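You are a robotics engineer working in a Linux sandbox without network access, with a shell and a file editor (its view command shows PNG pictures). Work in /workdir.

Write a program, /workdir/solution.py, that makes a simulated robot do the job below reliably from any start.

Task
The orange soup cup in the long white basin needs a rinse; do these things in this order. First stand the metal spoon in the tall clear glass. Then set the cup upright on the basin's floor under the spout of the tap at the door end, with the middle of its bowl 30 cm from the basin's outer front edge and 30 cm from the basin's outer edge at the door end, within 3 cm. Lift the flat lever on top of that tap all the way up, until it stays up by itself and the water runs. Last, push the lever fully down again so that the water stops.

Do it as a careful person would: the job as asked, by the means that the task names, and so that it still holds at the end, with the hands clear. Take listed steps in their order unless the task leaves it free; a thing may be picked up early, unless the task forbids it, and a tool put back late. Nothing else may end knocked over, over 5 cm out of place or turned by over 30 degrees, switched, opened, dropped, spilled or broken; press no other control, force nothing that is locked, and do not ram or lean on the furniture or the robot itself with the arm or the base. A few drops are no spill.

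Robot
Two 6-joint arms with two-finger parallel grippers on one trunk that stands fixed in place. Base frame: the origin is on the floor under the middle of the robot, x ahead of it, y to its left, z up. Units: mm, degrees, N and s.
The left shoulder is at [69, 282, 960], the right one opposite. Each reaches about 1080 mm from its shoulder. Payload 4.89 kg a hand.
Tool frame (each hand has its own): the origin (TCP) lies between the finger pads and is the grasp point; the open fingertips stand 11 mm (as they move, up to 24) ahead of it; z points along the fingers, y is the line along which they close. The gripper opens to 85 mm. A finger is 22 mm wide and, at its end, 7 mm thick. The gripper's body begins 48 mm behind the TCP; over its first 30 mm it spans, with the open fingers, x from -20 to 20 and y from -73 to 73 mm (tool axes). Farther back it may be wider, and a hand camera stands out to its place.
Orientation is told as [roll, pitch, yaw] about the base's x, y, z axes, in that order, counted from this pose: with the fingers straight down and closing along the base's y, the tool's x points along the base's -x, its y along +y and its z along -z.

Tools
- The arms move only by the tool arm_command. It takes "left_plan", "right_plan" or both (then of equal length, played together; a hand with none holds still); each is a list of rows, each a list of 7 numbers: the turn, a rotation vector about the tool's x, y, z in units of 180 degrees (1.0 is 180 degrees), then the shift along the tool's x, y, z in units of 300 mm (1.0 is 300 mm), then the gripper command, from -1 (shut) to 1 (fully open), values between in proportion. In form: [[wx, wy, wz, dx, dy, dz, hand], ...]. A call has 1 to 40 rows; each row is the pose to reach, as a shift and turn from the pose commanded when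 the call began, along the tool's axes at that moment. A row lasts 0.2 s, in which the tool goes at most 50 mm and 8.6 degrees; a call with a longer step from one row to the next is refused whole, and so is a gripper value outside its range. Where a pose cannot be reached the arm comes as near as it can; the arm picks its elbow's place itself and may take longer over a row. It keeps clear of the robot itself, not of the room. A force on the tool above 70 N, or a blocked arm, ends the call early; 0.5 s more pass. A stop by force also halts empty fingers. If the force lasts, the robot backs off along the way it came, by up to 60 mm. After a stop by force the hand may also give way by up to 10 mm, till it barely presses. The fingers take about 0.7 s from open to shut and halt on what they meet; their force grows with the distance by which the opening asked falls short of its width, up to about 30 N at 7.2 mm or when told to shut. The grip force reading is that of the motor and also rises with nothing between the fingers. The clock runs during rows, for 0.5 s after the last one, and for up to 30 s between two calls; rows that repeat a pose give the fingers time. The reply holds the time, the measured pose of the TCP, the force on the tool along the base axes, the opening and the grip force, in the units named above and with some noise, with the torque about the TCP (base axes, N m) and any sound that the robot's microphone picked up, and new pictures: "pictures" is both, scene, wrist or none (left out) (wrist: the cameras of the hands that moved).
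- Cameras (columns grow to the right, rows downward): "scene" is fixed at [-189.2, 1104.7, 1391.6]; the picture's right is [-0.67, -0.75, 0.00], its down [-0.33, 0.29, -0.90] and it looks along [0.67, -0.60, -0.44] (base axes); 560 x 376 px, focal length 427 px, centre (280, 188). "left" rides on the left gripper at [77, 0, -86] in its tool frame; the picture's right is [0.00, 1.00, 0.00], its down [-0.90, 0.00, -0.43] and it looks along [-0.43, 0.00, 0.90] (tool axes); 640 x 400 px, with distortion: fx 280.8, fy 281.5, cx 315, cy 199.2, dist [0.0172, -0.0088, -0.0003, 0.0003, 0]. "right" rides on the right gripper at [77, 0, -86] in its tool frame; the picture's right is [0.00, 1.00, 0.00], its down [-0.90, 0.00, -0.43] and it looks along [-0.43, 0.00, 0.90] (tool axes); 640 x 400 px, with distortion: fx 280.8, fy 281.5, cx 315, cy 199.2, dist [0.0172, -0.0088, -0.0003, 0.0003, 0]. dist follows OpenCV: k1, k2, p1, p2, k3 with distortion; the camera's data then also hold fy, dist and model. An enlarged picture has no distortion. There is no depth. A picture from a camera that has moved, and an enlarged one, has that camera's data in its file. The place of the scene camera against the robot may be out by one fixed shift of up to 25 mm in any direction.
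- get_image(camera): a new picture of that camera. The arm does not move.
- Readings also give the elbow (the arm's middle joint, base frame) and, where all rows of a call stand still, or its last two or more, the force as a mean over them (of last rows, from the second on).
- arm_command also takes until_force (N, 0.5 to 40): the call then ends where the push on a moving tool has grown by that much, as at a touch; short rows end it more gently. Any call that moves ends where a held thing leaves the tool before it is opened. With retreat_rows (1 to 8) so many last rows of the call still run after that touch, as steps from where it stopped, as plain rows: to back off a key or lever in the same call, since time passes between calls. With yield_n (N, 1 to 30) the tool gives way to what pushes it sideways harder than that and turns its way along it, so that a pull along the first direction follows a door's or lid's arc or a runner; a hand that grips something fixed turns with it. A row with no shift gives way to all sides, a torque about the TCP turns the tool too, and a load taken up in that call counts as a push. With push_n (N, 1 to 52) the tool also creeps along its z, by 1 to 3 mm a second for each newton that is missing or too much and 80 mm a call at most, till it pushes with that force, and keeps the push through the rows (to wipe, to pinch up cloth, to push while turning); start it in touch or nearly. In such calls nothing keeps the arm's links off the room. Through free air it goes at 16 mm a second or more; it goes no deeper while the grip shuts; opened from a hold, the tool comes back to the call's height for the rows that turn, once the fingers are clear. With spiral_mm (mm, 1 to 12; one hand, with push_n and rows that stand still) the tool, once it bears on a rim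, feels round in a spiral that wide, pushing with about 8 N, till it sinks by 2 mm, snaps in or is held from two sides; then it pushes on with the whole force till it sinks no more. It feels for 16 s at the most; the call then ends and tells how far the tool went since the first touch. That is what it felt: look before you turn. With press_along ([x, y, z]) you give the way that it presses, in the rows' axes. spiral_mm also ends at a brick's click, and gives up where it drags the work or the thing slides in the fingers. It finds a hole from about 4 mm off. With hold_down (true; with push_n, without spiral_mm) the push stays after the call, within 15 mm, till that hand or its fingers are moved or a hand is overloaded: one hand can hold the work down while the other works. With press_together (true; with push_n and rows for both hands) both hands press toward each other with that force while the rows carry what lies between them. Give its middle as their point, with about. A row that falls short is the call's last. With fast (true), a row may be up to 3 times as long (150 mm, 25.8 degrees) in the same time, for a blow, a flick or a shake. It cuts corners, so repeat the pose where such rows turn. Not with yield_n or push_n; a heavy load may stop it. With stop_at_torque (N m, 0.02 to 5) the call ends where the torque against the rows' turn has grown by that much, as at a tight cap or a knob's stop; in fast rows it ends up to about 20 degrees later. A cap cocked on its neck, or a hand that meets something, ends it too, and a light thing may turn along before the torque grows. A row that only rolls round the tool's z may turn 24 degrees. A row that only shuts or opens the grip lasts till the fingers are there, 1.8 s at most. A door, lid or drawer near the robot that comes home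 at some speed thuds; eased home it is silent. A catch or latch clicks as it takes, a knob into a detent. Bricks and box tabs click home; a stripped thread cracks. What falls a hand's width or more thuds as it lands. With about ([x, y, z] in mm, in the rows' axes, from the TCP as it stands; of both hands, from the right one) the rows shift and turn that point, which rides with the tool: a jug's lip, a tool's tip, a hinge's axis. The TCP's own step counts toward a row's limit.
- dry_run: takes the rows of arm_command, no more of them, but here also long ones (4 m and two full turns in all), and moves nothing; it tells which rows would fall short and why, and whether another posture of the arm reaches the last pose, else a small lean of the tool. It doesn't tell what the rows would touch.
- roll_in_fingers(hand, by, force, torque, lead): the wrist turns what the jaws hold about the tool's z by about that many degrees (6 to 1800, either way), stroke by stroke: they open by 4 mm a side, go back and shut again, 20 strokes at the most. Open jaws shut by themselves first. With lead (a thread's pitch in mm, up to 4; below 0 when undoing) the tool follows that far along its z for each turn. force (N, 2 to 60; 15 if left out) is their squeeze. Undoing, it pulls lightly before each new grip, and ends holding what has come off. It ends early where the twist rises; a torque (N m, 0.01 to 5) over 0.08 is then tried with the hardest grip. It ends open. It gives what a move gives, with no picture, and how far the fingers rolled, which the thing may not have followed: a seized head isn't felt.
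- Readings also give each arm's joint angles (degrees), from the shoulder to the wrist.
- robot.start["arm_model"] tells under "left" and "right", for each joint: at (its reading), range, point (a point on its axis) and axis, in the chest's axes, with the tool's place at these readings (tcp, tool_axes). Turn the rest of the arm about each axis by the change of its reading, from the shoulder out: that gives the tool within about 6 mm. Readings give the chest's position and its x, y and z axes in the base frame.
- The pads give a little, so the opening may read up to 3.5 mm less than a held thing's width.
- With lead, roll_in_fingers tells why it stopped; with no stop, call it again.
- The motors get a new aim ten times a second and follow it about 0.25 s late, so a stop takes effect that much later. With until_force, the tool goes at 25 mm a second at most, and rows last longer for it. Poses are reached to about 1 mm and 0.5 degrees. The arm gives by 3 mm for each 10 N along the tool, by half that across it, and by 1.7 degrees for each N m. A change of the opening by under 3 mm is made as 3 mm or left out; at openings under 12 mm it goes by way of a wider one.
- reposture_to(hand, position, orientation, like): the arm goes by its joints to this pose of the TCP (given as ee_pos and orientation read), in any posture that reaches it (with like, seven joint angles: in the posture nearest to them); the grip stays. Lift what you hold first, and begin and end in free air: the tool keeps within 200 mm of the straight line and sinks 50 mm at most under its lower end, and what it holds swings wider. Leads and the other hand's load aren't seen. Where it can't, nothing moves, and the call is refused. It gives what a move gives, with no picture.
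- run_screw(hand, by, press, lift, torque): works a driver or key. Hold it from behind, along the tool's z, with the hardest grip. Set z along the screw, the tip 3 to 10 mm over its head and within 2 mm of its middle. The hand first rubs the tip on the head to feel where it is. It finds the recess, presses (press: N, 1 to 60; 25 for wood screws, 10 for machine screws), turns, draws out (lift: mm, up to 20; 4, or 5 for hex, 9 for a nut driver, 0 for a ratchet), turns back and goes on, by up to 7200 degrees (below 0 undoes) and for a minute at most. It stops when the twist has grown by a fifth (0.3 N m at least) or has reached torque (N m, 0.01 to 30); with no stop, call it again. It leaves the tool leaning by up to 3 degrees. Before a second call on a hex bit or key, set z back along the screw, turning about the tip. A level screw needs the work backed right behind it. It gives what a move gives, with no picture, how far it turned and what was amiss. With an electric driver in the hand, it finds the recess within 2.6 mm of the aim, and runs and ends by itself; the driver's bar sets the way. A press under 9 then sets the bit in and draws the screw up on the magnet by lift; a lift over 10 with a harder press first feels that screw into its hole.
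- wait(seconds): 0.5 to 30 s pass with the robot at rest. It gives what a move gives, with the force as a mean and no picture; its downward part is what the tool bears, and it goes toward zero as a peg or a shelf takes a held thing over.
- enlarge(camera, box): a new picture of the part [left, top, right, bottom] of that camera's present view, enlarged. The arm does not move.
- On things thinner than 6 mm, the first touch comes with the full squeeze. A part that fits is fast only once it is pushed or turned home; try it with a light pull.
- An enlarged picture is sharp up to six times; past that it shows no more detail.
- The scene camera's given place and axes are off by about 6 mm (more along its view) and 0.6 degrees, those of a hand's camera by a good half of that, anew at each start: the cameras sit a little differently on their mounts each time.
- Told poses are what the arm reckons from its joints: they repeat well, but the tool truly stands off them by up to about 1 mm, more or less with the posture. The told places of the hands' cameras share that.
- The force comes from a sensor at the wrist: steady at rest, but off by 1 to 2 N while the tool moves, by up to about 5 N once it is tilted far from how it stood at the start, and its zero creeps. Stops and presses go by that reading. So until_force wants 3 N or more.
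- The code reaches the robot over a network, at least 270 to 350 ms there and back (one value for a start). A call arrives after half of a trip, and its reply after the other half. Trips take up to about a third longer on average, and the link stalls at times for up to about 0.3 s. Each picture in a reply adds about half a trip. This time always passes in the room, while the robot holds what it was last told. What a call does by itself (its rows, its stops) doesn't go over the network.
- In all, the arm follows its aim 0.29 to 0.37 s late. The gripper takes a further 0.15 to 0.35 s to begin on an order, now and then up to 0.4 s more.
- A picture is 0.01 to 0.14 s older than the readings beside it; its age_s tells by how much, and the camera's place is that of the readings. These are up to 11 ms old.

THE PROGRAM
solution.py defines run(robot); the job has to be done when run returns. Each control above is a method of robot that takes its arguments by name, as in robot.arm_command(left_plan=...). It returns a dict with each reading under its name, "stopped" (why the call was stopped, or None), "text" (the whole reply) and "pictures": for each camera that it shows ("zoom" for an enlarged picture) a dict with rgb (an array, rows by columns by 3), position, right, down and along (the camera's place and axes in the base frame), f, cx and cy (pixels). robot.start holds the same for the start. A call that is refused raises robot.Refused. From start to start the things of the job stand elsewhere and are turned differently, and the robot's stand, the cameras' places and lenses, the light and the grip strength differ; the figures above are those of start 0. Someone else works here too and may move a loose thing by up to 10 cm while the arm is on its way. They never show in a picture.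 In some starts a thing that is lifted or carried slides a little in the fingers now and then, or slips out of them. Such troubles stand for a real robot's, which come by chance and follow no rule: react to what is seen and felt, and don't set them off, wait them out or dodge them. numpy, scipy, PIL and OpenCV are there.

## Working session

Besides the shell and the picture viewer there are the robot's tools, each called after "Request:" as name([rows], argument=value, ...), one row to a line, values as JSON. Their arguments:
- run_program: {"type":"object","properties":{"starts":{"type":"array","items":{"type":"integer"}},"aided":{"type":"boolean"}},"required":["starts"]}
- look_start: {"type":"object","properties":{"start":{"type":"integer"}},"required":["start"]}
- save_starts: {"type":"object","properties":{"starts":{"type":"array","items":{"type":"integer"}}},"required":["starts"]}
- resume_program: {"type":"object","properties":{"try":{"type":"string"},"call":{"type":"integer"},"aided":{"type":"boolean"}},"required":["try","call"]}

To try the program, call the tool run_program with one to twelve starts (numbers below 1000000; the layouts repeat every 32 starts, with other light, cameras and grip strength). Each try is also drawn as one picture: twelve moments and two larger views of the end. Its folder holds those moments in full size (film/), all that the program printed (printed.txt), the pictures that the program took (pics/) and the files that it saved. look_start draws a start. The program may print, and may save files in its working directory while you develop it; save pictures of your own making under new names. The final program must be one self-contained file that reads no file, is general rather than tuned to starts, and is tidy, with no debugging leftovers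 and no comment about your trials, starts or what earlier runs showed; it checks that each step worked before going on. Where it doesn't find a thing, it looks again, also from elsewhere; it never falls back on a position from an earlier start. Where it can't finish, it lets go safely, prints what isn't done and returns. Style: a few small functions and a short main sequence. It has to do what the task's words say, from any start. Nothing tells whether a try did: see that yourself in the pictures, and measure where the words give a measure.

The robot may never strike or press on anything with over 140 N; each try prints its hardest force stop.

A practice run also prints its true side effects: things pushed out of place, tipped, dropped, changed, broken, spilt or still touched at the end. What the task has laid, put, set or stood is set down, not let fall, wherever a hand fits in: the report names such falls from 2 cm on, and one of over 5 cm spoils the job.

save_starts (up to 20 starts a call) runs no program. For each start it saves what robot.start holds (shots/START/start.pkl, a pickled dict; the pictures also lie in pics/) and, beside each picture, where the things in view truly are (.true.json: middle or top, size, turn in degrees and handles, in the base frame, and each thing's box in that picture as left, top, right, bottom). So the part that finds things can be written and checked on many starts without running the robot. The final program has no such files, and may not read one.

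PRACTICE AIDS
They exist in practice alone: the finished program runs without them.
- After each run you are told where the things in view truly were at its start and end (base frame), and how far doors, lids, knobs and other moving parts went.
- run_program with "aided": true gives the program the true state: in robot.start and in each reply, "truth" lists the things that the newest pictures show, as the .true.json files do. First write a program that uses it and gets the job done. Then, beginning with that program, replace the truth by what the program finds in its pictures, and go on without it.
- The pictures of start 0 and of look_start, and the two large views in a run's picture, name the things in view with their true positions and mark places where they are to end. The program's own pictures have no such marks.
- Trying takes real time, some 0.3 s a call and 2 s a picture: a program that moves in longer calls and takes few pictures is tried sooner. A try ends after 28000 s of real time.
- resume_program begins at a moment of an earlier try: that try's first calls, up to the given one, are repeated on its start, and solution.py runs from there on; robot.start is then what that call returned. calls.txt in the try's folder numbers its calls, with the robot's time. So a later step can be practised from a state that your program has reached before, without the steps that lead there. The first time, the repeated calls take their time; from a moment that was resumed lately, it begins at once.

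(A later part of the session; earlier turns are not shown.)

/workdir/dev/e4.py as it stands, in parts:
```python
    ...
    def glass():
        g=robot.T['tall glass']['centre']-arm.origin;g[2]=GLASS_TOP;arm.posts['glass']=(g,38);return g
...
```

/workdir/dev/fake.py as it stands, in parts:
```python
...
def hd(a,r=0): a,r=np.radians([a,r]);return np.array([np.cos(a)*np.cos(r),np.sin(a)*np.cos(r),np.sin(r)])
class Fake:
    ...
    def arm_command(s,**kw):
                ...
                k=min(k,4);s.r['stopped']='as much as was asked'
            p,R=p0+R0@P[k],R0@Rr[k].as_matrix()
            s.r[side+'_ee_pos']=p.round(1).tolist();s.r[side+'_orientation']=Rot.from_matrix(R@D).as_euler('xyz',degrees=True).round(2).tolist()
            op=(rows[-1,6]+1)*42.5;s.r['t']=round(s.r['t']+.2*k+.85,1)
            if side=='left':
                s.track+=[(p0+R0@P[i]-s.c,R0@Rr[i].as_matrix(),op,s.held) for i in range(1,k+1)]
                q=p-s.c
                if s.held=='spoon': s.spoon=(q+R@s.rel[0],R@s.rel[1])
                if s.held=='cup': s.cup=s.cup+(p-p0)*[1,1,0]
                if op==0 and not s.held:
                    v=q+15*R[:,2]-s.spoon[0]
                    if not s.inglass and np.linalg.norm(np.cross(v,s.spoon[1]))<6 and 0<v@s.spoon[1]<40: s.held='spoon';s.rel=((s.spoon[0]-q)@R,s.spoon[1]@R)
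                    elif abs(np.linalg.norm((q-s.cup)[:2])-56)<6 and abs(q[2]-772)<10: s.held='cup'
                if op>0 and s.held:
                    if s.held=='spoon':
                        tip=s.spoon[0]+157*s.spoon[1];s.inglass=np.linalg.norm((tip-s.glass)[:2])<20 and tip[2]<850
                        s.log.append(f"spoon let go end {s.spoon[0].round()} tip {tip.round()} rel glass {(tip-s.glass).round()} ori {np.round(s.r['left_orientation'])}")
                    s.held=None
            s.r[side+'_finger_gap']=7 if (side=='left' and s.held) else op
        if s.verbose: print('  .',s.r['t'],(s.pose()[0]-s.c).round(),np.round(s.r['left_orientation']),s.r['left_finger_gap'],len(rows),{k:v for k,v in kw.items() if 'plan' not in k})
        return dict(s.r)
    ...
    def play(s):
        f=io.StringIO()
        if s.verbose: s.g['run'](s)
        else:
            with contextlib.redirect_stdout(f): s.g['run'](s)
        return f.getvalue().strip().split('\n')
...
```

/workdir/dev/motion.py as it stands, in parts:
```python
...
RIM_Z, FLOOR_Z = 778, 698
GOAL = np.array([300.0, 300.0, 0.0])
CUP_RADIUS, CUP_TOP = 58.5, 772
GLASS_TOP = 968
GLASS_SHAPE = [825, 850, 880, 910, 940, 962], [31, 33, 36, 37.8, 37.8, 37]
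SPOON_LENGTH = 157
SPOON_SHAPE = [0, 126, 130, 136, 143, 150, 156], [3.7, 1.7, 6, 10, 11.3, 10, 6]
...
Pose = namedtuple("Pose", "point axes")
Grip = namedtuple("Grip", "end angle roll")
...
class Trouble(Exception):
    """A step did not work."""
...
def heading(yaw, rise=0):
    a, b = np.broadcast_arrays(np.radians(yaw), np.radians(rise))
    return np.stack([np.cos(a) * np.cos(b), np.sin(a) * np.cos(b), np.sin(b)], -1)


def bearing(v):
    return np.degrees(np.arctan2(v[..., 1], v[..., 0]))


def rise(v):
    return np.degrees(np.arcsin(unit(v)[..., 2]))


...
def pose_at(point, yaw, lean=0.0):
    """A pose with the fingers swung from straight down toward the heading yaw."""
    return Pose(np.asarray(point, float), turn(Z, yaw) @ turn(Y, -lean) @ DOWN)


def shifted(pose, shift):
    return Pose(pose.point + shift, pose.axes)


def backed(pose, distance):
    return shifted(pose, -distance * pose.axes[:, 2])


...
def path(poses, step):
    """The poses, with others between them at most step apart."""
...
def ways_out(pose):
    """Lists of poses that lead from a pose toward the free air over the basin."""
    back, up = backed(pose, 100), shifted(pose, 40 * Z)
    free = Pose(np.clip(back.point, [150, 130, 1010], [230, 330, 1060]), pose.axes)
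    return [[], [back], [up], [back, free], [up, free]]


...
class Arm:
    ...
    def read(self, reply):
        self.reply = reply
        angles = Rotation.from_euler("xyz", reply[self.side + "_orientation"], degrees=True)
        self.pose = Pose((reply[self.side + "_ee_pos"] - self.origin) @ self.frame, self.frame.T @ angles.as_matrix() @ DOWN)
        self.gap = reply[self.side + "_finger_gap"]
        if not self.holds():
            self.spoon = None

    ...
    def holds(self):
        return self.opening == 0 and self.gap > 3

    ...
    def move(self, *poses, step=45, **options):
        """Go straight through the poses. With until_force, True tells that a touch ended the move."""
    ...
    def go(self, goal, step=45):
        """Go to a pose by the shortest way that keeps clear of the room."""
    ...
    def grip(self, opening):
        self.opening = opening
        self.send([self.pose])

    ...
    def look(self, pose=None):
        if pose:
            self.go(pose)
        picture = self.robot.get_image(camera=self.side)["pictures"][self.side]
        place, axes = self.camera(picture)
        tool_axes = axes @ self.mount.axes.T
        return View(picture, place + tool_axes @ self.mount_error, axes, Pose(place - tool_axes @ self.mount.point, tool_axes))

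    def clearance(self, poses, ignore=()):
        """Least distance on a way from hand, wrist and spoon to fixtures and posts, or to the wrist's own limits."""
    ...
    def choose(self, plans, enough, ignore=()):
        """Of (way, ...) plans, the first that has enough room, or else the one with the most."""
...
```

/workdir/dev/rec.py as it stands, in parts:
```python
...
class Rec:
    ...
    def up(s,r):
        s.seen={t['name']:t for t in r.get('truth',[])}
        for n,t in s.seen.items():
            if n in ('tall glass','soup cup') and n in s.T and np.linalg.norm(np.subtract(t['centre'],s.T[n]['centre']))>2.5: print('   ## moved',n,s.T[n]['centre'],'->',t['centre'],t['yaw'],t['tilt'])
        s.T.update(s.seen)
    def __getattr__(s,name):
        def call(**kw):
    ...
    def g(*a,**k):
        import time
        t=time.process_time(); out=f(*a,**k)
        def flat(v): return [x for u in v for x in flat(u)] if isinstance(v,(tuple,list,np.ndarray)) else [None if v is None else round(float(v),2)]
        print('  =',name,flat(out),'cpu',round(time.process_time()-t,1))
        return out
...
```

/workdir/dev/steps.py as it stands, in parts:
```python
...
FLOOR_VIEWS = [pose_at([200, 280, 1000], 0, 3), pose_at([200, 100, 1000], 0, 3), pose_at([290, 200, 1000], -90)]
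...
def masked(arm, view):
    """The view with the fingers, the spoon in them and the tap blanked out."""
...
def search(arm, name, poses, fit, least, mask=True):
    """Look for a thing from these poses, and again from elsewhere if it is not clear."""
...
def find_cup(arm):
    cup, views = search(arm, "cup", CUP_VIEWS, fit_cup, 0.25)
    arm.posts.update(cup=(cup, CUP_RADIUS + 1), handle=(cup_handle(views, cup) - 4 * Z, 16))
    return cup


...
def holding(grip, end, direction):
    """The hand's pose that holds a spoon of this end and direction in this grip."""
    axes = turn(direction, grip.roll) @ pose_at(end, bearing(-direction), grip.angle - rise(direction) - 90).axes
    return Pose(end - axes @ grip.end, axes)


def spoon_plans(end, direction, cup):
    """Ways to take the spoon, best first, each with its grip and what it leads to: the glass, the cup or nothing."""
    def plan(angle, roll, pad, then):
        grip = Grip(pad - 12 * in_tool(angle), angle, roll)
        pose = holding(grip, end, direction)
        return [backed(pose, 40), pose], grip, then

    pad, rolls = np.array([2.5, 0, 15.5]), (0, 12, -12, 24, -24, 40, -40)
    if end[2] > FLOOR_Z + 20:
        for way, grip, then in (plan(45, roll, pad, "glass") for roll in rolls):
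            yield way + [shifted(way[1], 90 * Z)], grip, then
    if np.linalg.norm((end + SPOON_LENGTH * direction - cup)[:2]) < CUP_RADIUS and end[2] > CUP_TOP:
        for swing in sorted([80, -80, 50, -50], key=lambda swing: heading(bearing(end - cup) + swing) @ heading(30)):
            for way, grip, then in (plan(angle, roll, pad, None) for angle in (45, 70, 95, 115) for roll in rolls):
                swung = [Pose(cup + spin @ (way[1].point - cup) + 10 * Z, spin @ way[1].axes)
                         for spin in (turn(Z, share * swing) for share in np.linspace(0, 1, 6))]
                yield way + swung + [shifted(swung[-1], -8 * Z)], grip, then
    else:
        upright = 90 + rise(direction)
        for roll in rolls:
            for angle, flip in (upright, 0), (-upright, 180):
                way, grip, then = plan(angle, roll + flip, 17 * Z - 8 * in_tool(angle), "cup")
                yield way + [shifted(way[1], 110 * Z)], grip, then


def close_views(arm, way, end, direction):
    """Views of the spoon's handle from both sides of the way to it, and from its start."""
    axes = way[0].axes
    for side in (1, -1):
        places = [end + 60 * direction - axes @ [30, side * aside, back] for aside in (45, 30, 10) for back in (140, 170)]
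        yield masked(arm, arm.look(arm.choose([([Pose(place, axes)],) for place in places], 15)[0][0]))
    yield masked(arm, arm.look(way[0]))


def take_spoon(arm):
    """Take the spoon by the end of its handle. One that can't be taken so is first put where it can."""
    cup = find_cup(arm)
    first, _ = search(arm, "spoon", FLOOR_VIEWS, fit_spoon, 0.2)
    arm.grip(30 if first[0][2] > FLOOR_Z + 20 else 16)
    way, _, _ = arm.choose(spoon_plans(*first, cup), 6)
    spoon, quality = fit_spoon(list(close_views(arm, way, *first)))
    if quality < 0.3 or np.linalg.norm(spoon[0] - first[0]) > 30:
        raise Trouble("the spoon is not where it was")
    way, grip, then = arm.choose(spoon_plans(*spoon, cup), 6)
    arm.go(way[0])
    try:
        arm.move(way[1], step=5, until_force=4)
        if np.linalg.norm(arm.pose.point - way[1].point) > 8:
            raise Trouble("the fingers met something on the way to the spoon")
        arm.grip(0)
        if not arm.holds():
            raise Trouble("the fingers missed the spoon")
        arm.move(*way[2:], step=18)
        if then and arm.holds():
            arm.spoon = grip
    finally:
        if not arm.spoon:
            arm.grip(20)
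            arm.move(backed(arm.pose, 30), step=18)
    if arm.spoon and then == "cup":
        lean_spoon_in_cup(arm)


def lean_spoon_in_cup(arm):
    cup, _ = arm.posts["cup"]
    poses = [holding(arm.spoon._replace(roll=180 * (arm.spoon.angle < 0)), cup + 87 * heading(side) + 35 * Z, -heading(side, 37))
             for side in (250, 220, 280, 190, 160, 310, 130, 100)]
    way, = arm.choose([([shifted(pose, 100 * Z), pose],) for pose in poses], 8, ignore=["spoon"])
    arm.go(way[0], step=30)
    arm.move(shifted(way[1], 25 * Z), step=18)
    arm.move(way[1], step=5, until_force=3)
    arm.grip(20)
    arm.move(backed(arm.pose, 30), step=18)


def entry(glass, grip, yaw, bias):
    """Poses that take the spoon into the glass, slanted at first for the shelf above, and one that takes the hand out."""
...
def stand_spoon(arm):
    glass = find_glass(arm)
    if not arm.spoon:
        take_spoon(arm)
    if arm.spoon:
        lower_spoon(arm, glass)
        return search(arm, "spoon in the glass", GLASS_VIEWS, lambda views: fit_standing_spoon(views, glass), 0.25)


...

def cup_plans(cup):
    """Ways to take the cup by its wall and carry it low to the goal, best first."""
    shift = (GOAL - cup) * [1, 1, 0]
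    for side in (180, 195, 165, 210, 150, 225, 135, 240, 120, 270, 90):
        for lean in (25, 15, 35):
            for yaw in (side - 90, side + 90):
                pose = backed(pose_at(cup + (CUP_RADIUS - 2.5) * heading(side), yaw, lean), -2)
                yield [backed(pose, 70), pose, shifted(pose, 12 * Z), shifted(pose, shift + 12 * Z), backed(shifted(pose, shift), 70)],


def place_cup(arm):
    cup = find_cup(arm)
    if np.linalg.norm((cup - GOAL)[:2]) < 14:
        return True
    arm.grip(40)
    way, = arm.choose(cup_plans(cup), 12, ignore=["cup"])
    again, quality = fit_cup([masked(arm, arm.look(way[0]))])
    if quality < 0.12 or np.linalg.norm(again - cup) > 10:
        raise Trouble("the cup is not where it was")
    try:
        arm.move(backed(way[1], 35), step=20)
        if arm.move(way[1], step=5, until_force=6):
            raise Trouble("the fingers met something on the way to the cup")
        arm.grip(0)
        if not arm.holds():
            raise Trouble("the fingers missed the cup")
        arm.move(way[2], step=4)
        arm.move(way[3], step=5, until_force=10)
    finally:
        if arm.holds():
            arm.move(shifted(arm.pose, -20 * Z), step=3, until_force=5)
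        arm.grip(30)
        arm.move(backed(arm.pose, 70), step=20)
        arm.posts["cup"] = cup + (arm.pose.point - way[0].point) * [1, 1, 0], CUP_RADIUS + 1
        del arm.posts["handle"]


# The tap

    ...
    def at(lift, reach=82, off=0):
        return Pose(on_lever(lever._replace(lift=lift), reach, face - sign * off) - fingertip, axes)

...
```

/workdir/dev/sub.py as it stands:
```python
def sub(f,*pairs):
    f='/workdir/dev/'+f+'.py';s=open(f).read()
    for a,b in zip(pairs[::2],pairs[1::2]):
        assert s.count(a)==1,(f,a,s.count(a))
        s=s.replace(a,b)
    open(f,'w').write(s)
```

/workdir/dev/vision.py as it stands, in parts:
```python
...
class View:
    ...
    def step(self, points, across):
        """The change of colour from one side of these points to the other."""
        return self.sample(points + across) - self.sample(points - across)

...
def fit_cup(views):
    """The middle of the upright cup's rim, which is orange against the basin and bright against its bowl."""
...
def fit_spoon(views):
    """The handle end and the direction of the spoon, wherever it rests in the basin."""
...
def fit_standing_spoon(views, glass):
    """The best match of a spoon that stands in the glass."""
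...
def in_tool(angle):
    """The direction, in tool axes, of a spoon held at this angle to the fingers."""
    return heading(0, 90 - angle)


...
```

```bash
cd /workdir && grep -B2 "left the tool" runs/*/log.txt runs/*/printed.txt 2>/dev/null | grep -v "stand_spoon:" | cut -c1-190; grep "fit_held" runs/*/log.txt | cut -c1-120; grep -v "^  # pic" runs/016_start110/log.txt | sed -n '15,62p' | cut -c1-130
```

```text
runs/008_start65/log.txt-  . arm 40.6 [467.9, -57.5, 903.5] [0.2, 8.0, -109.0] F [0.1, -0.4, -1.0] gap 2.0 elb 200.0 -67.2  
runs/008_start65/log.txt-   INHAND [ 61.2  -3.2 131.3] [707.0, 858.0] 109 True
runs/008_start65/log.txt:  . arm 41.7 [467.9, -57.6, 903.4] [0.2, 8.0, -108.1] F [0.5, 0.0, -0.5] gap 0.0 elb 201.1 -67.2 stopped in row 1 (left hand): the held thing left the tool; the comm
runs/008_start65/log.txt:   ## TROUBLE stopped in row 1 (left hand): the held thing left the tool; the commanded pose is now the measured one
--
runs/016_start110/log.txt-  . arm 92.7 [519.8, -55.5, 810.3] [0.1, 9.6, -104.0] F [-1.4, -0.1, 0.6] gap 30.0 elb 262.1 -68.1  
runs/016_start110/log.txt-  . arm 94.3 [519.8, -55.6, 810.5] [0.1, 9.6, -104.0] F [-1.4, 0.0, 0.6] gap 4.8 elb 262.1 -68.1  
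runs/016_start110/log.txt:  . arm 96.2 [519.7, -56.5, 890.3] [0.0, 9.9, -104.0] F [-1.2, 0.0, 0.5] gap 0.0 elb 233.9 -68.1 stopped in row 6 (left hand): the held thing left the tool; the com
runs/016_start110/log.txt-  . arm 98.0 [519.7, -56.5, 890.3] [-0.1, 9.9, -104.0] F [-1.2, -0.2, 0.2] gap 20.0 elb 235.2 -68.1  
runs/016_start110/log.txt-  . arm 99.4 [518.5, -61.4, 919.8] [0.0, 9.9, -104.1] F [-0.1, 0.4, -0.1] gap 20.0 elb 227.0 -68.1  
--
runs/017_start40/log.txt-  . arm 45.8 [469.8, -53.2, 807.7] [0.0, 9.7, -109.0] F [0.6, -0.3, 0.4] gap 30.4 elb 238.0 -67.9  
runs/017_start40/log.txt-  . arm 47.6 [469.8, -53.3, 807.8] [0.0, 9.7, -109.0] F [0.0, -0.9, 0.3] gap 6.8 elb 238.0 -67.9  
runs/017_start40/log.txt:  . arm 49.5 [470.0, -54.0, 897.1] [0.0, 10.0, -108.6] F [0.6, -0.3, 0.0] gap 0.0 elb 203.9 -67.9 stopped in row 5 (left hand): the held thing left the tool; the com
runs/017_start40/log.txt-  . arm 51.0 [469.8, -54.0, 897.1] [0.0, 10.0, -108.6] F [0.4, -0.2, -0.2] gap 20.1 elb 204.1 -67.9  
runs/017_start40/log.txt-  . arm 52.4 [468.3, -59.3, 926.9] [0.0, 10.0, -108.6] F [0.4, -0.4, -0.1] gap 20.1 elb 196.0 -67.9  
--
runs/005_start0/printed.txt-   TRUE spoon {'centre': [538.0, 1.0, 755.0], 'yaw': 71.0, 'tilt': 37, 'foot_top_z': [705.0, 804.0]}
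runs/005_start0/printed.txt-   TRUE soup cup {'centre': [539.0, 9.0, 736.0], 'yaw': -108.0, 'tilt': 1, 'foot_top_z': [699.0, 774.0]}
runs/005_start0/printed.txt:right t 18.3 aim [519.8 -52.  906.8] err [ 0.6 -0.3 -0.1] rot 0.16 f [-0.5  1.2 -0.8] gap 0.0 q [19.8, 15.5, 0.0, 114.2, 140.5, 76.6, 130.1] stopped in row 6 (rig
--
runs/005_start0/printed.txt-chest position: [-0.2, 0.1, 960.1]
runs/005_start0/printed.txt-chest axes: [[1.0, 0.0, 0.0], [0.0, 1.0, 0.0], [0.0, 0.0, 1.0]]
runs/005_start0/printed.txt:stopped in row 6 (right hand): the held thing left the tool; the commanded pose is now the measured one
runs/017_start110/log.txt:  = fit_held_spoon [-5.29, 0.0, 5.74, 39.82, 0.0, 0.72] cpu 0.0
runs/017_start40/log.txt:  = fit_held_spoon [-4.78, 0.0, 6.06, 39.13, 0.0, 0.57] cpu 0.1
runs/017_start99/log.txt:  = fit_held_spoon [-6.94, 0.0, 5.3, 43.17, 0.0, 0.8] cpu 0.1
runs/018_start131/log.txt:  = fit_held_spoon [-5.01, 0.0, 4.83, 36.97, 0.0, 0.64] cpu 0.1
runs/018_start145/log.txt:  = fit_held_spoon [-5.51, 0.0, 7.48, 44.97, 0.0, 0.82] cpu 0.1
runs/018_start171/log.txt:  = fit_held_spoon [-7.23, 0.0, 5.12, 43.46, 0.0, 0.64] cpu 0.1
runs/018_start72/log.txt:  = fit_held_spoon [-6.26, 0.0, 5.89, 42.84, 0.0, 0.65] cpu 0.1
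  . arm 44.0 [516.5, -57.2, 850.3] [0.3, 9.4, -109.0] F [-1.1, 0.2, 0.1] gap 30.4 elb 243.7 -68.1  
  . arm 46.8 [519.1, -50.3, 810.8] [-0.2, 9.1, -109.1] F [-0.7, 0.1, 1.1] gap 30.4 elb 260.1 -68.1  
  . arm 48.5 [519.2, -50.4, 810.9] [-0.2, 9.1, -108.6] F [-0.8, 0.0, 0.9] gap 6.8 elb 260.1 -68.1  
  . arm 50.5 [518.9, -50.8, 900.7] [0.2, 9.6, -109.0] F [-1.1, -0.4, 0.1] gap 1.6 elb 227.1 -68.1  
  . arm 52.3 [518.9, -51.0, 900.4] [0.1, 9.6, -109.0] F [-1.0, -0.2, -0.1] gap 20.0 elb 227.0 -68.1  
  . arm 53.7 [517.7, -55.8, 929.6] [0.2, 9.6, -109.0] F [-1.5, 0.0, 0.3] gap 20.0 elb 219.0 -68.1  
  . arm 57.0 [518.7, -89.5, 977.4] [25.9, -8.2, -47.4] F [-1.9, -1.2, 0.0] gap 20.0 elb 191.3 -68.1  
  . arm 60.2 [518.4, -122.2, 1025.1] [0.0, -48.1, 17.9] F [-2.4, -0.5, -0.6] gap 20.0 elb 179.9 -68.1  
  . arm 62.2 [518.3, -122.2, 1025.2] [0.1, -48.2, 17.8] F [-2.2, -0.7, -0.6] gap 85.2 elb 179.9 -68.1  
  . arm 65.1 [519.8, 22.6, 1024.8] [-0.6, -47.9, -10.0] F [-3.3, -1.5, 0.0] gap 85.2 elb 120.0 -68.1  
  . arm 68.7 [499.3, 47.8, 1000.2] [0.3, -0.2, 0.2] F [-1.2, -0.4, 0.4] gap 85.2 elb 138.2 -68.1  
  . arm 71.0 [430.0, 108.8, 999.7] [-0.2, -2.8, -0.3] F [-0.8, 0.5, 1.2] gap 85.2 elb 49.9 -68.1  
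  . arm 73.6 [427.7, -73.2, 999.9] [0.3, -3.2, -0.3] F [-1.2, 0.2, 1.0] gap 85.2 elb 147.1 -68.1  
  . arm 77.6 [520.7, 28.3, 999.1] [-0.1, -0.3, -90.4] F [-0.9, -0.4, 0.2] gap 85.2 elb 162.2 -68.1  
  . arm 81.2 [519.9, 27.9, 999.7] [-0.2, -0.1, -90.2] F [-1.8, -0.8, 0.7] gap 30.0 elb 162.2 -68.1  
  . arm 83.0 [472.7, -59.2, 897.8] [0.1, 11.9, -103.2] F [-0.7, -0.5, 0.6] gap 30.0 elb 210.0 -68.1  
  . arm 85.1 [560.8, -80.5, 898.1] [-0.2, 11.8, -103.7] F [-0.9, -0.5, -0.3] gap 30.0 elb 263.1 -68.1  
  . arm 87.1 [517.2, -66.0, 847.5] [0.0, 11.9, -103.1] F [-0.1, 0.4, 1.0] gap 30.0 elb 251.0 -68.1  
  . arm 90.0 [518.3, -62.8, 850.9] [0.1, 9.7, -104.0] F [-1.0, -0.3, 0.3] gap 30.0 elb 248.0 -68.1  
  . arm 92.7 [519.8, -55.5, 810.3] [0.1, 9.6, -104.0] F [-1.4, -0.1, 0.6] gap 30.0 elb 262.1 -68.1  
  . arm 94.3 [519.8, -55.6, 810.5] [0.1, 9.6, -104.0] F [-1.4, 0.0, 0.6] gap 4.8 elb 262.1 -68.1  
  . arm 96.2 [519.7, -56.5, 890.3] [0.0, 9.9, -104.0] F [-1.2, 0.0, 0.5] gap 0.0 elb 233.9 -68.1 stopped in row 6 (left hand): the
  . arm 98.0 [519.7, -56.5, 890.3] [-0.1, 9.9, -104.0] F [-1.2, -0.2, 0.2] gap 20.0 elb 235.2 -68.1  
  . arm 99.4 [518.5, -61.4, 919.8] [0.0, 9.9, -104.1] F [-0.1, 0.4, -0.1] gap 20.0 elb 227.0 -68.1  
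stand_spoon: stopped in row 6 (left hand): the held thing left the tool; the commanded pose is now the measured one
  . arm 104.6 [518.6, -121.8, 1025.6] [0.3, -47.9, 17.7] F [-2.7, -0.5, -1.2] gap 20.0 elb 180.0 -68.1  
  . arm 106.6 [518.6, -121.8, 1025.6] [-0.2, -48.0, 18.1] F [-2.2, -1.2, -0.5] gap 85.2 elb 179.9 -68.1  
  . arm 109.5 [519.5, 21.4, 1025.5] [0.4, -47.9, -10.7] F [-3.2, -1.2, 0.3] gap 85.2 elb 121.0 -68.1  
  . arm 113.0 [498.7, 48.1, 999.9] [-0.3, -0.2, 0.1] F [-1.0, 0.3, 1.2] gap 85.2 elb 136.9 -68.1  
  . arm 115.3 [430.4, 108.2, 999.5] [0.1, -3.1, -0.3] F [-1.2, 0.1, 0.2] gap 85.2 elb 50.0 -68.1  
  . arm 118.1 [429.6, -73.2, 1000.2] [0.1, -2.5, -0.3] F [-0.2, 0.0, 0.7] gap 85.2 elb 149.2 -68.1  
  . arm 122.0 [518.7, 28.4, 1000.7] [0.4, -0.2, -90.3] F [-1.2, -0.6, 1.0] gap 85.2 elb 158.8 -68.1  
  . arm 125.3 [518.8, 28.2, 1000.6] [0.4, -0.1, -90.1] F [-1.2, -0.5, 1.0] gap 30.4 elb 158.8 -68.1  
  . arm 127.2 [473.6, -62.0, 901.7] [-0.1, 10.8, -101.6] F [-0.9, 0.0, 0.2] gap 30.4 elb 210.0 -68.1  
  . arm 129.3 [561.7, -79.6, 902.1] [-0.2, 10.6, -101.5] F [-0.9, -0.6, 0.9] gap 30.4 elb 262.0 -68.1  
  . arm 131.3 [518.8, -68.6, 850.6] [0.0, 10.6, -101.5] F [-0.5, -0.3, -0.6] gap 30.4 elb 251.1 -68.1  
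  . arm 134.0 [519.6, -63.4, 855.0] [0.4, 7.0, -102.2] F [-1.0, -0.4, -0.1] gap 30.4 elb 246.0 -68.1  
  . arm 136.7 [520.2, -57.7, 815.1] [-0.1, 6.8, -102.2] F [-1.4, -0.4, 0.5] gap 30.4 elb 261.1 -68.1  
  . arm 138.5 [520.2, -57.8, 815.0] [-0.3, 7.3, -102.3] F [-1.6, 0.7, 1.2] gap 4.8 elb 262.0 -68.1  
  . arm 140.8 [520.4, -57.3, 904.6] [0.0, 6.7, -101.8] F [-0.9, -0.3, 0.1] gap 4.8 elb 229.0 -68.1  
  . arm 144.0 [507.9, -60.6, 983.1] [29.5, -16.6, -52.9] F [-2.0, -1.1, -0.4] gap 4.8 elb 164.0 -68.1  
  . arm 147.2 [495.1, -61.9, 1059.8] [0.2, -65.3, 4.6] F [-3.5, -0.4, -1.0] gap 5.2 elb 160.0 -68.1  
  . arm 149.5 [523.4, -82.4, 1121.6] [-0.5, -81.4, 0.4] F [-4.9, -0.1, -1.7] gap 5.2 elb 190.0 -68.1  
  . arm 151.5 [592.9, -82.5, 1121.5] [-0.9, -81.4, 0.8] F [-5.0, -1.1, -1.3] gap 5.2 elb 221.8 -68.1  
  . arm 154.6 [522.6, -81.2, 1121.6] [3.1, -81.7, -3.2] F [-4.4, -0.3, -1.9] gap 5.2 elb 190.0 -68.1  
stand_spoon: the glass is not where it was
  . arm 157.2 [518.1, -123.1, 1025.1] [-0.4, -48.1, 18.1] F [-2.1, -1.4, -0.2] gap 5.2 elb 180.2 -68.1  
  . arm 160.3 [519.5, 22.3, 1025.8] [0.1, -47.7, -10.5] F [-3.2, -0.6, -0.1] gap 5.2 elb 120.0 -68.1  
```

```bash
cd /workdir && python - <<'E'
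exec(open('dev/sub.py').read())
sub('steps',"""    cup = find_cup(arm)
    if np.linalg.norm((cup - GOAL)[:2]) < 14:
        return True
    arm.grip(40)
""","""    cup = find_cup(arm)
    arm.grip(40)
""","""        del arm.posts["handle"]
""","""        del arm.posts["handle"]
    return np.linalg.norm((find_cup(arm) - GOAL)[:2]) < 14
""","fit_standing_spoon(views, glass), 0.25)","fit_standing_spoon(views, glass), 0.23)")
E
cat > /tmp/a.py <<'E'
import sys;sys.path.insert(0,'/workdir/dev')
from fake import *
# spoon leaning in the cup at all azimuths, for several cup places
for n,cup in [(0,(315.2,197)),(8,(315.2,197)),(3,(315.2,197)),(0,(312,288)),(3,(250,130)),(0,(325,130))]:
    res=[]
    for az in range(0,360,20):
        c=np.array([*cup,772.]);sp=(c+87*hd(az)+[0,0,30],-hd(az,37))
        f=Fake(n,spoon=sp,cup=c);out=f.play()
        res.append(f"{az}:{'ok' if out[-1].startswith('Done') else 'FAIL'}{len(f.log)}"+('' if len(out)==1 else '('+out[0].split(': ')[1][:22]+')'))
    print(n,cup,' '.join(res),flush=True)
E
python /tmp/a.py
```

```text
0 (315.2, 197) 0:FAIL0(there is no free way f) 20:ok2 40:FAIL0(there is no free way f) 60:FAIL1(there is no free way f) 80:FAIL1(there is no free way f) 100:FAIL0(there is no free way f) 120:FAIL9 140:FAIL0(there is no room for t) 160:ok1 180:ok1 200:ok1 220:ok1 240:ok1 260:ok1 280:ok1 300:FAIL0(there is no free way f) 320:FAIL0(there is no free way f) 340:FAIL0(there is no free way f)
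8 (315.2, 197) 0:FAIL0(there is no free way f) 20:ok2 40:FAIL1(there is no free way f) 60:FAIL1(there is no free way f) 80:FAIL0(there is no free way f) 100:FAIL0(there is no free way f) 120:FAIL9 140:FAIL0(there is no room for t) 160:ok1 180:ok1 200:ok1 220:ok1 240:ok1 260:ok1 280:ok1 300:FAIL0(there is no free way f) 320:FAIL0(there is no free way f) 340:FAIL0(there is no free way f)
3 (315.2, 197) 0:FAIL0(there is no free way f) 20:ok2 40:FAIL0(there is no free way f) 60:FAIL1(there is no free way f) 80:FAIL0(there is no free way f) 100:FAIL0(there is no free way f) 120:FAIL9 140:FAIL0(there is no room for t) 160:ok1 180:ok1 200:ok1 220:ok1 240:ok1 260:ok1 280:ok1 300:FAIL0(there is no free way f) 320:FAIL0(there is no free way f) 340:FAIL0(there is no free way f)
0 (312, 288) 0:FAIL0(there is no room for t) 20:FAIL0(there is no room for t) 40:FAIL0(there is no room for t) 60:FAIL0(there is no free way f) 80:FAIL0(there is no free way f) 100:FAIL0(there is no free way f) 120:FAIL0(there is no free way f) 140:FAIL0(there is no free way f) 160:FAIL0(there is no free way f) 180:FAIL0(there is no free way f) 200:FAIL0(there is no free way f) 220:FAIL0(there is no free way f) 240:ok1 260:ok1 280:ok1 300:ok1 320:FAIL0(there is no room for t) 340:ok2
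3 (250, 130) 0:FAIL0(there is no free way f) 20:FAIL0(there is no free way f) 40:FAIL0(there is no free way f) 60:ok1 80:ok1 100:ok1 120:ok1 140:ok1 160:ok1 180:ok1 200:ok1 220:ok1 240:ok1 260:ok1 280:ok1 300:ok1 320:FAIL0(there is no free way f) 340:FAIL0(there is no free way f)
0 (325, 130) 0:ok2 20:FAIL0(there is no free way f) 40:ok2 60:ok2 80:ok3 100:ok1 120:ok1 140:FAIL0(there is no room for t) 160:ok1 180:ok1 200:ok1 220:ok1 240:ok1 260:ok1 280:ok1 300:ok1 320:FAIL0(there is no free way f) 340:ok2
```

```bash
cd /workdir && python - <<'E'
exec(open('dev/sub.py').read())
s=open('dev/steps.py').read()
a=s.index('def spoon_plans(');b=s.index('def close_views(')
s=s[:a]+'''def leans(end):
    return end[2] > FLOOR_Z + 25


def spoon_plans(end, direction):
    """Ways to take the spoon, best first, each with its grip: slantwise if it leans, from above if it lies."""
    for roll in (0, 12, -12, 24, -24, 36, -36):
        grips = [Grip([2.5, 0, 15.5] - 12 * in_tool(45), 45, roll)] if leans(end) else [
            Grip(17 * Z - 8 * in_tool(sign * angle), sign * angle, roll + flip)
            for angle in rise(direction) + [90, 75, 105] for sign, flip in ((1, 0), (-1, 180))]
        for grip in grips:
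            pose = holding(grip, end, direction)
            yield [backed(pose, 40), pose, shifted(pose, 90 * Z)], grip


'''+s[b:]
a=s.index('def take_spoon(');b=s.index('def lean_spoon_in_cup(')
s=s[:a]+'''def make_room(arm, cup, end):
    """Carry the cup into the open: clear of a lying spoon, or turned so that a leaning one can be reached."""
    side = bearing(end - cup) % 360
    arm.posts["spoon"] = end, 12
    try:
        if leans(end):
            carry_cup(arm, cup, OPEN_PLACES[0], 185 - side if 90 < side < 185 else 0)
        else:
            carry_cup(arm, cup, max(OPEN_PLACES, key=lambda place: np.linalg.norm(place - end)))
    finally:
        del arm.posts["spoon"]


def take_spoon(arm):
    """Take the spoon by the end of its handle. One that lies flat is leant in the cup, to be taken anew."""
    cup = find_cup(arm)
    first, _ = search(arm, "spoon", FLOOR_VIEWS, fit_spoon, 0.2)
    arm.grip(30 if leans(first[0]) else 16)
    try:
        views = list(close_views(arm, arm.choose(spoon_plans(*first), 6)[0], *first))
    except Trouble:
        make_room(arm, cup, first[0])
        raise
    spoon, quality = fit_spoon(views)
    if quality < 0.3 or np.linalg.norm(spoon[0] - first[0]) > 30:
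        raise Trouble("the spoon is not where it was")
    (before, at, lifted), grip = arm.choose(spoon_plans(*spoon), 6)
    arm.go(before)
    try:
        arm.move(at, step=5, until_force=4)
        if np.linalg.norm(arm.pose.point - at.point) > 8:
            raise Trouble("the fingers met something on the way to the spoon")
        arm.grip(0)
        arm.move(lifted if arm.holds() else arm.pose, step=18)
        if not arm.holds():
            raise Trouble("the fingers did not keep hold of the spoon")
        arm.spoon = grip
    finally:
        if not arm.spoon:
            arm.grip(20)
            arm.move(backed(arm.pose, 30), step=18)
    if not leans(spoon[0]):
        lean_spoon_in_cup(arm)


'''+s[b:]
a=s.index('def cup_plans(');b=s.index('# The tap')
s=s[:a]+'''def cup_plans(cup, goal, spin):
    """Ways to take the cup by its wall and carry it low to a goal, turning it by spin, best first."""
    for side in (180, 195, 165, 210, 150, 225, 135, 240, 120, 270, 90):
        for lean in (25, 15, 35):
            for yaw in (side - 90, side + 90):
                start, end = (backed(pose_at(place + (CUP_RADIUS - 2.5) * heading(side + turned), yaw + turned, lean), -2)
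                              for place, turned in ((cup, 0), (goal, spin)))
                yield [backed(start, 70), start, shifted(start, 12 * Z), shifted(end, 12 * Z), backed(end, 70)],


def carry_cup(arm, cup, goal, spin=0):
    arm.grip(40)
    (before, at, lifted, over, _), = arm.choose(cup_plans(cup, goal, spin), 12, ignore=["cup"])
    again, quality = fit_cup([masked(arm, arm.look(before))])
    if quality < 0.12 or np.linalg.norm(again - cup) > 10:
        raise Trouble("the cup is not where it was")
    try:
        arm.move(backed(at, 35), step=20)
        if arm.move(at, step=5, until_force=6):
            raise Trouble("the fingers met something on the way to the cup")
        arm.grip(0)
        if not arm.holds():
            raise Trouble("the fingers missed the cup")
        arm.move(lifted, step=4)
        arm.move(over, step=5, until_force=10)
    finally:
        if arm.holds():
            arm.move(shifted(arm.pose, -20 * Z), step=3, until_force=5)
        arm.grip(30)
        arm.move(backed(arm.pose, 70), step=20)
        arm.posts["cup"] = cup + (arm.pose.point - before.point) * [1, 1, 0], CUP_RADIUS + 1
        del arm.posts["handle"]


def place_cup(arm):
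    carry_cup(arm, find_cup(arm), GOAL)
    return np.linalg.norm(find_cup(arm) - GOAL) < 14


'''+s[b:]
open('dev/steps.py','w').write(s)
sub('motion',"""GOAL = np.array([300.0, 300.0, 0.0])
CUP_RADIUS, CUP_TOP = 58.5, 772
""","""CUP_RADIUS, CUP_TOP = 58.5, 772
GOAL = np.array([300.0, 300.0, CUP_TOP])
OPEN_PLACES = np.array([[215.0, 190.0, CUP_TOP], [200.0, 400.0, CUP_TOP]])
""",
"""    back, up = backed(pose, 100), shifted(pose, 40 * Z)
    free = Pose(np.clip(back.point, [150, 130, 1010], [230, 330, 1060]), pose.axes)
    return [[], [back], [up], [back, free], [up, free]]
""","""    back, up, front = backed(pose, 100), shifted(pose, 40 * Z), shifted(pose, [-100, 0, 10])
    free = Pose(np.clip(back.point, [150, 130, 1010], [230, 330, 1060]), pose.axes)
    return [[], [back], [up], [back, free], [up, free], [front, free]]
""")
sub('fake',"""                if s.held=='cup': s.cup=s.cup+(p-p0)*[1,1,0]
""","""                if s.held=='cup':
                    M=R@R0.T;mv=lambda x:q+M@(x-(p0-s.c))-[0,0,(p-p0)[2]]
                    if not s.inglass and s.spoon[0][2]>750: s.spoon=(mv(s.spoon[0]),M@s.spoon[1])
                    s.cup=mv(s.cup);s.handle+=np.degrees(np.arctan2(M[1,0],M[0,0]))
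""","""                        s.log.append(f"spoon let go""","""                        if not s.inglass and np.linalg.norm((tip-s.cup)[:2])<58:
                            az=np.degrees(np.arctan2(*(s.spoon[0]-s.cup)[1::-1]));s.spoon=(s.cup+87*hd(az)+[0,0,30],-hd(az,37))
                        s.log.append(f"spoon let go""")
E
cat > /tmp/a.py <<'E'
import sys;sys.path.insert(0,'/workdir/dev')
from fake import *
for n,cup in [(0,(315.2,197)),(8,(315.2,197)),(3,(315.2,197)),(0,(312,288)),(3,(250,130)),(0,(325,130))]:
    res=[]
    for az in range(0,360,20):
        c=np.array([*cup,772.]);sp=(c+87*hd(az)+[0,0,30],-hd(az,37))
        f=Fake(n,spoon=sp,cup=c);out=f.play()
        res.append(f"{az}:{'ok' if out[-1].startswith('Done') else 'FAIL'}{len(out)-1 or ''}"+('' if out[-1].startswith('Done') else '('+out[-2].split(': ')[-1][:22]+')'))
    print(n,cup,' '.join(res),flush=True)
E
python /tmp/a.py
```

```text
0 (315.2, 197) 0:ok1 20:ok1 40:FAIL9(there is no room for t) 60:ok1 80:ok1 100:FAIL9(there is no room for t) 120:FAIL9(there is no room for t) 140:ok1 160:ok 180:ok 200:ok 220:ok 240:ok 260:ok 280:ok 300:ok1 320:ok 340:ok1
8 (315.2, 197) 0:ok1 20:ok1 40:FAIL9(there is no room for t) 60:ok1 80:ok1 100:FAIL9(there is no room for t) 120:FAIL9(there is no room for t) 140:ok1 160:ok 180:ok 200:ok 220:ok 240:ok 260:ok 280:ok 300:ok1 320:ok 340:ok1
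3 (315.2, 197) 0:ok1 20:ok1 40:FAIL9(there is no room for t) 60:ok1 80:ok1 100:FAIL9(there is no room for t) 120:FAIL9(there is no room for t) 140:ok1 160:ok 180:ok 200:ok 220:ok 240:ok 260:ok 280:ok 300:ok1 320:ok1 340:ok1
0 (312, 288) 0:ok1 20:ok1 40:FAIL9(there is no room for t) 60:FAIL11(there is no room for t) 80:ok 100:ok 120:ok 140:FAIL11(there is no room for t) 160:FAIL11(there is no room for t) 180:FAIL11(there is no room for t) 200:FAIL11(there is no room for t) 220:FAIL11(there is no room for t) 240:ok 260:ok 280:ok 300:ok 320:ok1 340:ok1
3 (250, 130) 0:ok 20:ok 40:ok 60:ok 80:ok 100:ok 120:ok 140:ok 160:ok 180:ok 200:ok 220:ok 240:ok 260:ok 280:ok 300:ok 320:ok 340:ok
0 (325, 130) 0:ok1 20:ok1 40:FAIL9(there is no room for t) 60:ok1 80:ok1 100:ok 120:ok 140:ok1 160:ok 180:ok 200:ok 220:ok 240:ok 260:ok 280:ok 300:ok 320:FAIL11(there is no free way f) 340:ok1
```

```bash
cd /workdir && cat > /tmp/b.py <<'E'
import sys;sys.path.insert(0,'/workdir/dev')
from fake import *
import traceback
for az in (40,100):
    c=np.array([315.2,197,772.]);sp=(c+87*hd(az)+[0,0,30],-hd(az,37))
    f=Fake(0,spoon=sp,cup=c)
    def persist(step,arm,tries):
        for _ in range(min(tries,2)):
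            try:
                if step(arm): return True
            except f.g['Trouble'] as t: print(step.__name__,t,[(x.name,x.lineno) for x in traceback.extract_tb(t.__traceback__)][1:],f.cup.round(),f.spoon[0].round())
    f.g['persist']=persist
    print(az,*f.play(),sep='\n')
    a=f.arm;g=f.g;a.opening=30
    print([round(a.clearance(w)) for w,_ in g['spoon_plans'](*f.spoon)])
    a.opening=40;a.posts['spoon']=f.spoon[0],12
    print(np.array([round(a.clearance(w,['cup'])) for w, in g['cup_plans'](f.cup,g['OPEN_PLACES'][0],185-az if az>90 else 0)]).reshape(-1,6))
E
python /tmp/b.py
```

```text
40
stand_spoon there is no room for the hand [('stand_spoon', 724), ('take_spoon', 640), ('choose', 234)] [215. 190. 772.] [282. 246. 802.]
stand_spoon there is no room for the hand [('stand_spoon', 724), ('take_spoon', 640), ('choose', 234)] [215. 190. 772.] [282. 246. 802.]
Not done: stand the spoon in the glass, set the cup under the spout, lift the lever, push the lever down
[-16, -21, -7, -21, -2, -21, -1]
[[ 32  41  42  42   9  41]
 [ 15  42  15  43   8  39]
 [ 40  44  43  47  18  36]
 [-30  44 -30  51 -30  27]
 [ 44  35  51  42  27  28]
 [-57  36 -57  57 -57  14]
 [ 36  -5  57   7  14  -3]
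 [-12  33 -12  44 -12  10]
 [ 33 -21  55 -21  10 -28]
 [ 28  28  29  29  -2  16]
 [ 38  -2  46  12  16 -28]]
100
stand_spoon there is no room for the hand [('stand_spoon', 724), ('take_spoon', 640), ('choose', 234)] [215. 190. 772.] [299. 113. 735.]
stand_spoon there is no room for the hand [('stand_spoon', 724), ('take_spoon', 640), ('choose', 234)] [215. 190. 772.] [299. 113. 735.]
Not done: stand the spoon in the glass, set the cup under the spout, lift the lever, push the lever down
[-41, -41, -36, -43, -38, -44, -44]
[[ 32  36  35  36   9  24]
 [ 15  34  15  36   8  32]
 [ 18  42  18  42  18  21]
 [-30  38 -30  40 -30  27]
 [-27  35 -27  42 -27  22]
 [-57  35 -57  35 -57  14]
 [-60  -5 -60   7 -60  -3]
 [-14  33 -12  37 -17  10]
 [-15 -21 -15 -21 -15 -28]
 [-10  28 -11  29 -28  16]
 [ 38  -2  47  -4  16 -28]]
```

```bash
cd /workdir && python - <<'E'
exec(open('dev/sub.py').read())
sub('steps',"""                start, end = (backed(pose_at(place + (CUP_RADIUS - 2.5) * heading(side + turned), yaw + turned, lean), -2)
                              for place, turned in ((cup, 0), (goal, spin)))
                yield [backed(start, 70), start, shifted(start, 12 * Z), shifted(end, 12 * Z), backed(end, 70)],
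""","""                way = [backed(pose_at(middle + (CUP_RADIUS - 2.5) * heading(side + turned), yaw + turned, lean), -2)
                       for middle, turned in zip(np.linspace(cup, goal, 5), np.linspace(0, spin, 5))]
                yield [backed(way[0], 70), way[0], *[shifted(pose, 12 * Z) for pose in way], backed(way[-1], 70)],
""","(before, at, lifted, over, _), =","(before, at, lifted, *along, _), =","arm.move(over, step=5, until_force=10)","arm.move(*along, step=5, until_force=10)")
sub('motion',"[215.0, 190.0, CUP_TOP]","[190.0, 160.0, CUP_TOP]")
E
python /tmp/a.py; cat > /tmp/c.py <<'E'
import sys;sys.path.insert(0,'/workdir/dev')
from fake import *
rng=np.random.default_rng(int(sys.argv[1]));bad=0;N=0
while N<60:
    c=np.array([315.2,197,772.]);m=np.array([rng.uniform(150,380),rng.uniform(70,360),702]);az=rng.uniform(0,360);d=hd(az,1)
    pts=np.array([m+t*d for t in np.linspace(-78,78,14)])
    if (pts[:,:2]<[85,70]).any() or pts[:,0].max()>385 or np.linalg.norm((pts-c)[:,:2],axis=1).min()<45: continue
    N+=1
    f=Fake([0,8,3][N%3],spoon=(pts[0],d),cup=c);out=f.play()
    if not out[-1].startswith('Done'): bad+=1;print(pts[0].round(),round(az),len(out),set(o[13:45] for o in out[:-1]),f.cup.round(),len(f.log),flush=True)
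print(bad,N)
E
python /tmp/c.py 0
```

```text
0 (315.2, 197) 0:ok1 20:ok1 40:ok1 60:ok1 80:ok1 100:ok1 120:ok1 140:ok1 160:ok 180:ok 200:ok 220:ok 240:ok 260:ok 280:ok 300:ok1 320:ok 340:ok1
8 (315.2, 197) 0:ok1 20:ok1 40:ok1 60:ok1 80:ok1 100:ok1 120:ok1 140:ok1 160:ok 180:ok 200:ok 220:ok 240:ok 260:ok 280:ok 300:ok1 320:ok 340:ok1
3 (315.2, 197) 0:ok1 20:ok1 40:ok1 60:ok1 80:ok1 100:ok1 120:ok1 140:ok1 160:ok 180:ok 200:ok 220:ok 240:ok 260:ok 280:ok 300:ok1 320:ok1 340:ok1
0 (312, 288) 0:ok1 20:ok1 40:ok1 60:FAIL11(there is no room for t) 80:ok 100:ok 120:ok 140:FAIL11(there is no room for t) 160:FAIL11(there is no room for t) 180:FAIL11(there is no room for t) 200:FAIL11(there is no room for t) 220:FAIL11(there is no room for t) 240:ok 260:ok 280:ok 300:ok 320:ok1 340:ok1
3 (250, 130) 0:ok 20:ok 40:ok 60:ok 80:ok 100:ok 120:ok 140:ok 160:ok 180:ok 200:ok 220:ok 240:ok 260:ok 280:ok 300:ok 320:ok 340:ok
0 (325, 130) 0:ok1 20:ok1 40:ok1 60:ok1 80:ok1 100:ok 120:ok 140:ok1 160:ok 180:ok 200:ok 220:ok 240:ok 260:ok 280:ok 300:ok 320:FAIL11(there is no free way f) 340:ok1
[ 87. 346. 701.] 329 10 {'there is no room for the hand'} [190. 160. 772.] 0
[365. 303. 701.] 196 10 {'there is no room for the hand'} [190. 160. 772.] 0
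[248. 285. 701.] 131 10 {'there is no free way for the han'} [315. 197. 772.] 1
[104. 287. 701.] 334 12 {' is no free way for the hand', 'there is no room for the hand', 'there is no free way for the han'} [315. 197. 772.] 0
[364. 281. 701.] 273 10 {'there is no room for the hand'} [190. 160. 772.] 0
[371. 416. 701.] 269 10 {'there is no room for the hand'} [190. 160. 772.] 0
[265. 210. 701.] 60 10 {'there is no room for the hand'} [200. 400. 772.] 0
[168. 423. 701.] 288 10 {'there is no room for the hand', 'there is no free way for the han'} [315. 197. 772.] 1
[229. 304. 701.] 23 10 {'there is no room for the hand'} [190. 160. 772.] 0
[181. 284. 701.] 31 10 {'there is no free way for the han'} [190. 160. 772.] 0
[372. 294. 701.] 271 10 {'there is no room for the hand'} [190. 160. 772.] 0
[194. 307. 701.] 359 10 {'there is no room for the hand'} [190. 160. 772.] 0
[291.  71. 701.] 141 10 {'there is no room for the hand'} [200. 400. 772.] 0
[195. 291. 701.] 31 10 {'there is no room for the hand'} [190. 160. 772.] 0
[375. 308. 701.] 220 10 {'there is no room for the hand'} [190. 160. 772.] 0
[171. 394. 701.] 333 12 {' is no free way for the hand', 'there is no free way for the han'} [315. 197. 772.] 0
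16 60
```

```bash
cd /workdir && python - <<'E'
exec(open('dev/sub.py').read())
sub('steps',"""        places = [end + 60 * direction - axes @ [30, side * aside, back] for aside in (45, 30, 10) for back in (140, 170)]
""","""        places = [end + along * direction - axes @ [30, side * aside, back]
                  for along in (60, 0, -40) for aside in (45, 30, 10) for back in (140, 170)]
""")
sub('motion',"""    back, up, front = backed(pose, 100), shifted(pose, 40 * Z), shifted(pose, [-100, 0, 10])
    free = Pose(np.clip(back.point, [150, 130, 1010], [230, 330, 1060]), pose.axes)
    return [[], [back], [up], [back, free], [up, free], [front, free]]
""","""    back, up, front = backed(pose, 100), shifted(pose, 40 * Z), shifted(pose, [-100, 0, 10])
    free = [Pose(np.clip(back.point, [150, 130, 1010], far), pose.axes) for far in ([230, 330, 1060], [160, 200, 1060])]
    return [[], [back], [up]] + [[first, second] for first in (back, up, front) for second in free]
""")
E
python /tmp/c.py 0 & python /tmp/c.py 1 > /tmp/c1.txt; wait; cat /tmp/c1.txt
```

```text
[ 87. 346. 701.] 329 12 {'there is no room for the hand', ' is no free way for the hand', 'there is no free way for the han'} [315. 197. 772.] 0
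[365. 303. 701.] 196 10 {'there is no room for the hand'} [190. 160. 772.] 0
[104. 287. 701.] 334 12 {'there is no room for the hand', ' is no free way for the hand', 'there is no free way for the han'} [315. 197. 772.] 0
[364. 281. 701.] 273 10 {'there is no room for the hand'} [190. 160. 772.] 0
[181. 284. 701.] 31 10 {'there is no free way for the han'} [190. 160. 772.] 0
[372. 294. 701.] 271 10 {'there is no room for the hand'} [190. 160. 772.] 0
[291.  71. 701.] 141 10 {'there is no room for the hand'} [200. 400. 772.] 0
[375. 308. 701.] 220 10 {'there is no room for the hand'} [190. 160. 772.] 0
8 60
[371.  74. 701.] 143 10 {'there is no room for the hand'} [200. 400. 772.] 0
[321. 326. 701.] 292 10 {'there is no room for the hand'} [190. 160. 772.] 0
[371. 282. 701.] 188 10 {'there is no room for the hand'} [190. 160. 772.] 0
[344. 281. 701.] 126 10 {'there is no room for the hand'} [190. 160. 772.] 0
[356.  96. 701.] 144 10 {'there is no room for the hand'} [200. 400. 772.] 0
5 60
```

```bash
cd /workdir && cat > /tmp/tail.py <<'E'

# ---- practice: drop the spoon once on the way
_lower=lower_spoon
_state={'n':0}
def lower_spoon(arm,glass):
    _state['n']+=1
    if _state['n']>1: return _lower(arm,glass)
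    k={167:0,100:1,94:2,140:3,120:4,69:5}
    k=k[min(k,key=lambda y:abs(y-glass[1]))]
    goal=pose_at([glass[0]-190,np.clip(glass[1]-15,110,200),GLASS_TOP+92],5,65)
    rows=path([arm.pose,goal],20)
    share=[.2,.45,.7,1,1,.33][k]
    arm.move(rows[int(share*(len(rows)-1))],step=30)
    if k==4: arm.go(shifted(entry(glass,arm.spoon,0,0)[0],-70*X))
    print('DROP',k,arm.pose.point)
    arm.grip(20)
    raise Trouble('dropped on purpose')
def place_cup(arm): return True
def open_tap(arm): return True
def shut_tap(arm): return True
E
python - <<'E'
r=open('/workdir/dev/rec.py').read()
if "'spoon' in s.T" not in r:
    r=r.replace("        s.T.update(s.seen)\n","        if 'spoon' in s.T and 'spoon' in s.seen and np.linalg.norm(np.subtract(s.seen['spoon']['centre'],s.T['spoon']['centre']))>2.5 and s.last['left_finger_gap']>9: print('   ## spoon',{k:v for k,v in s.seen['spoon'].items() if k in('centre','yaw','tilt','foot_top_z')})\n        s.T.update(s.seen)\n")
open('/workdir/dev/rec.py','w').write(r)
E
cat dev/motion.py dev/vision.py dev/steps.py /tmp/tail.py dev/rec.py > solution.py
```

```text
(no output)
```

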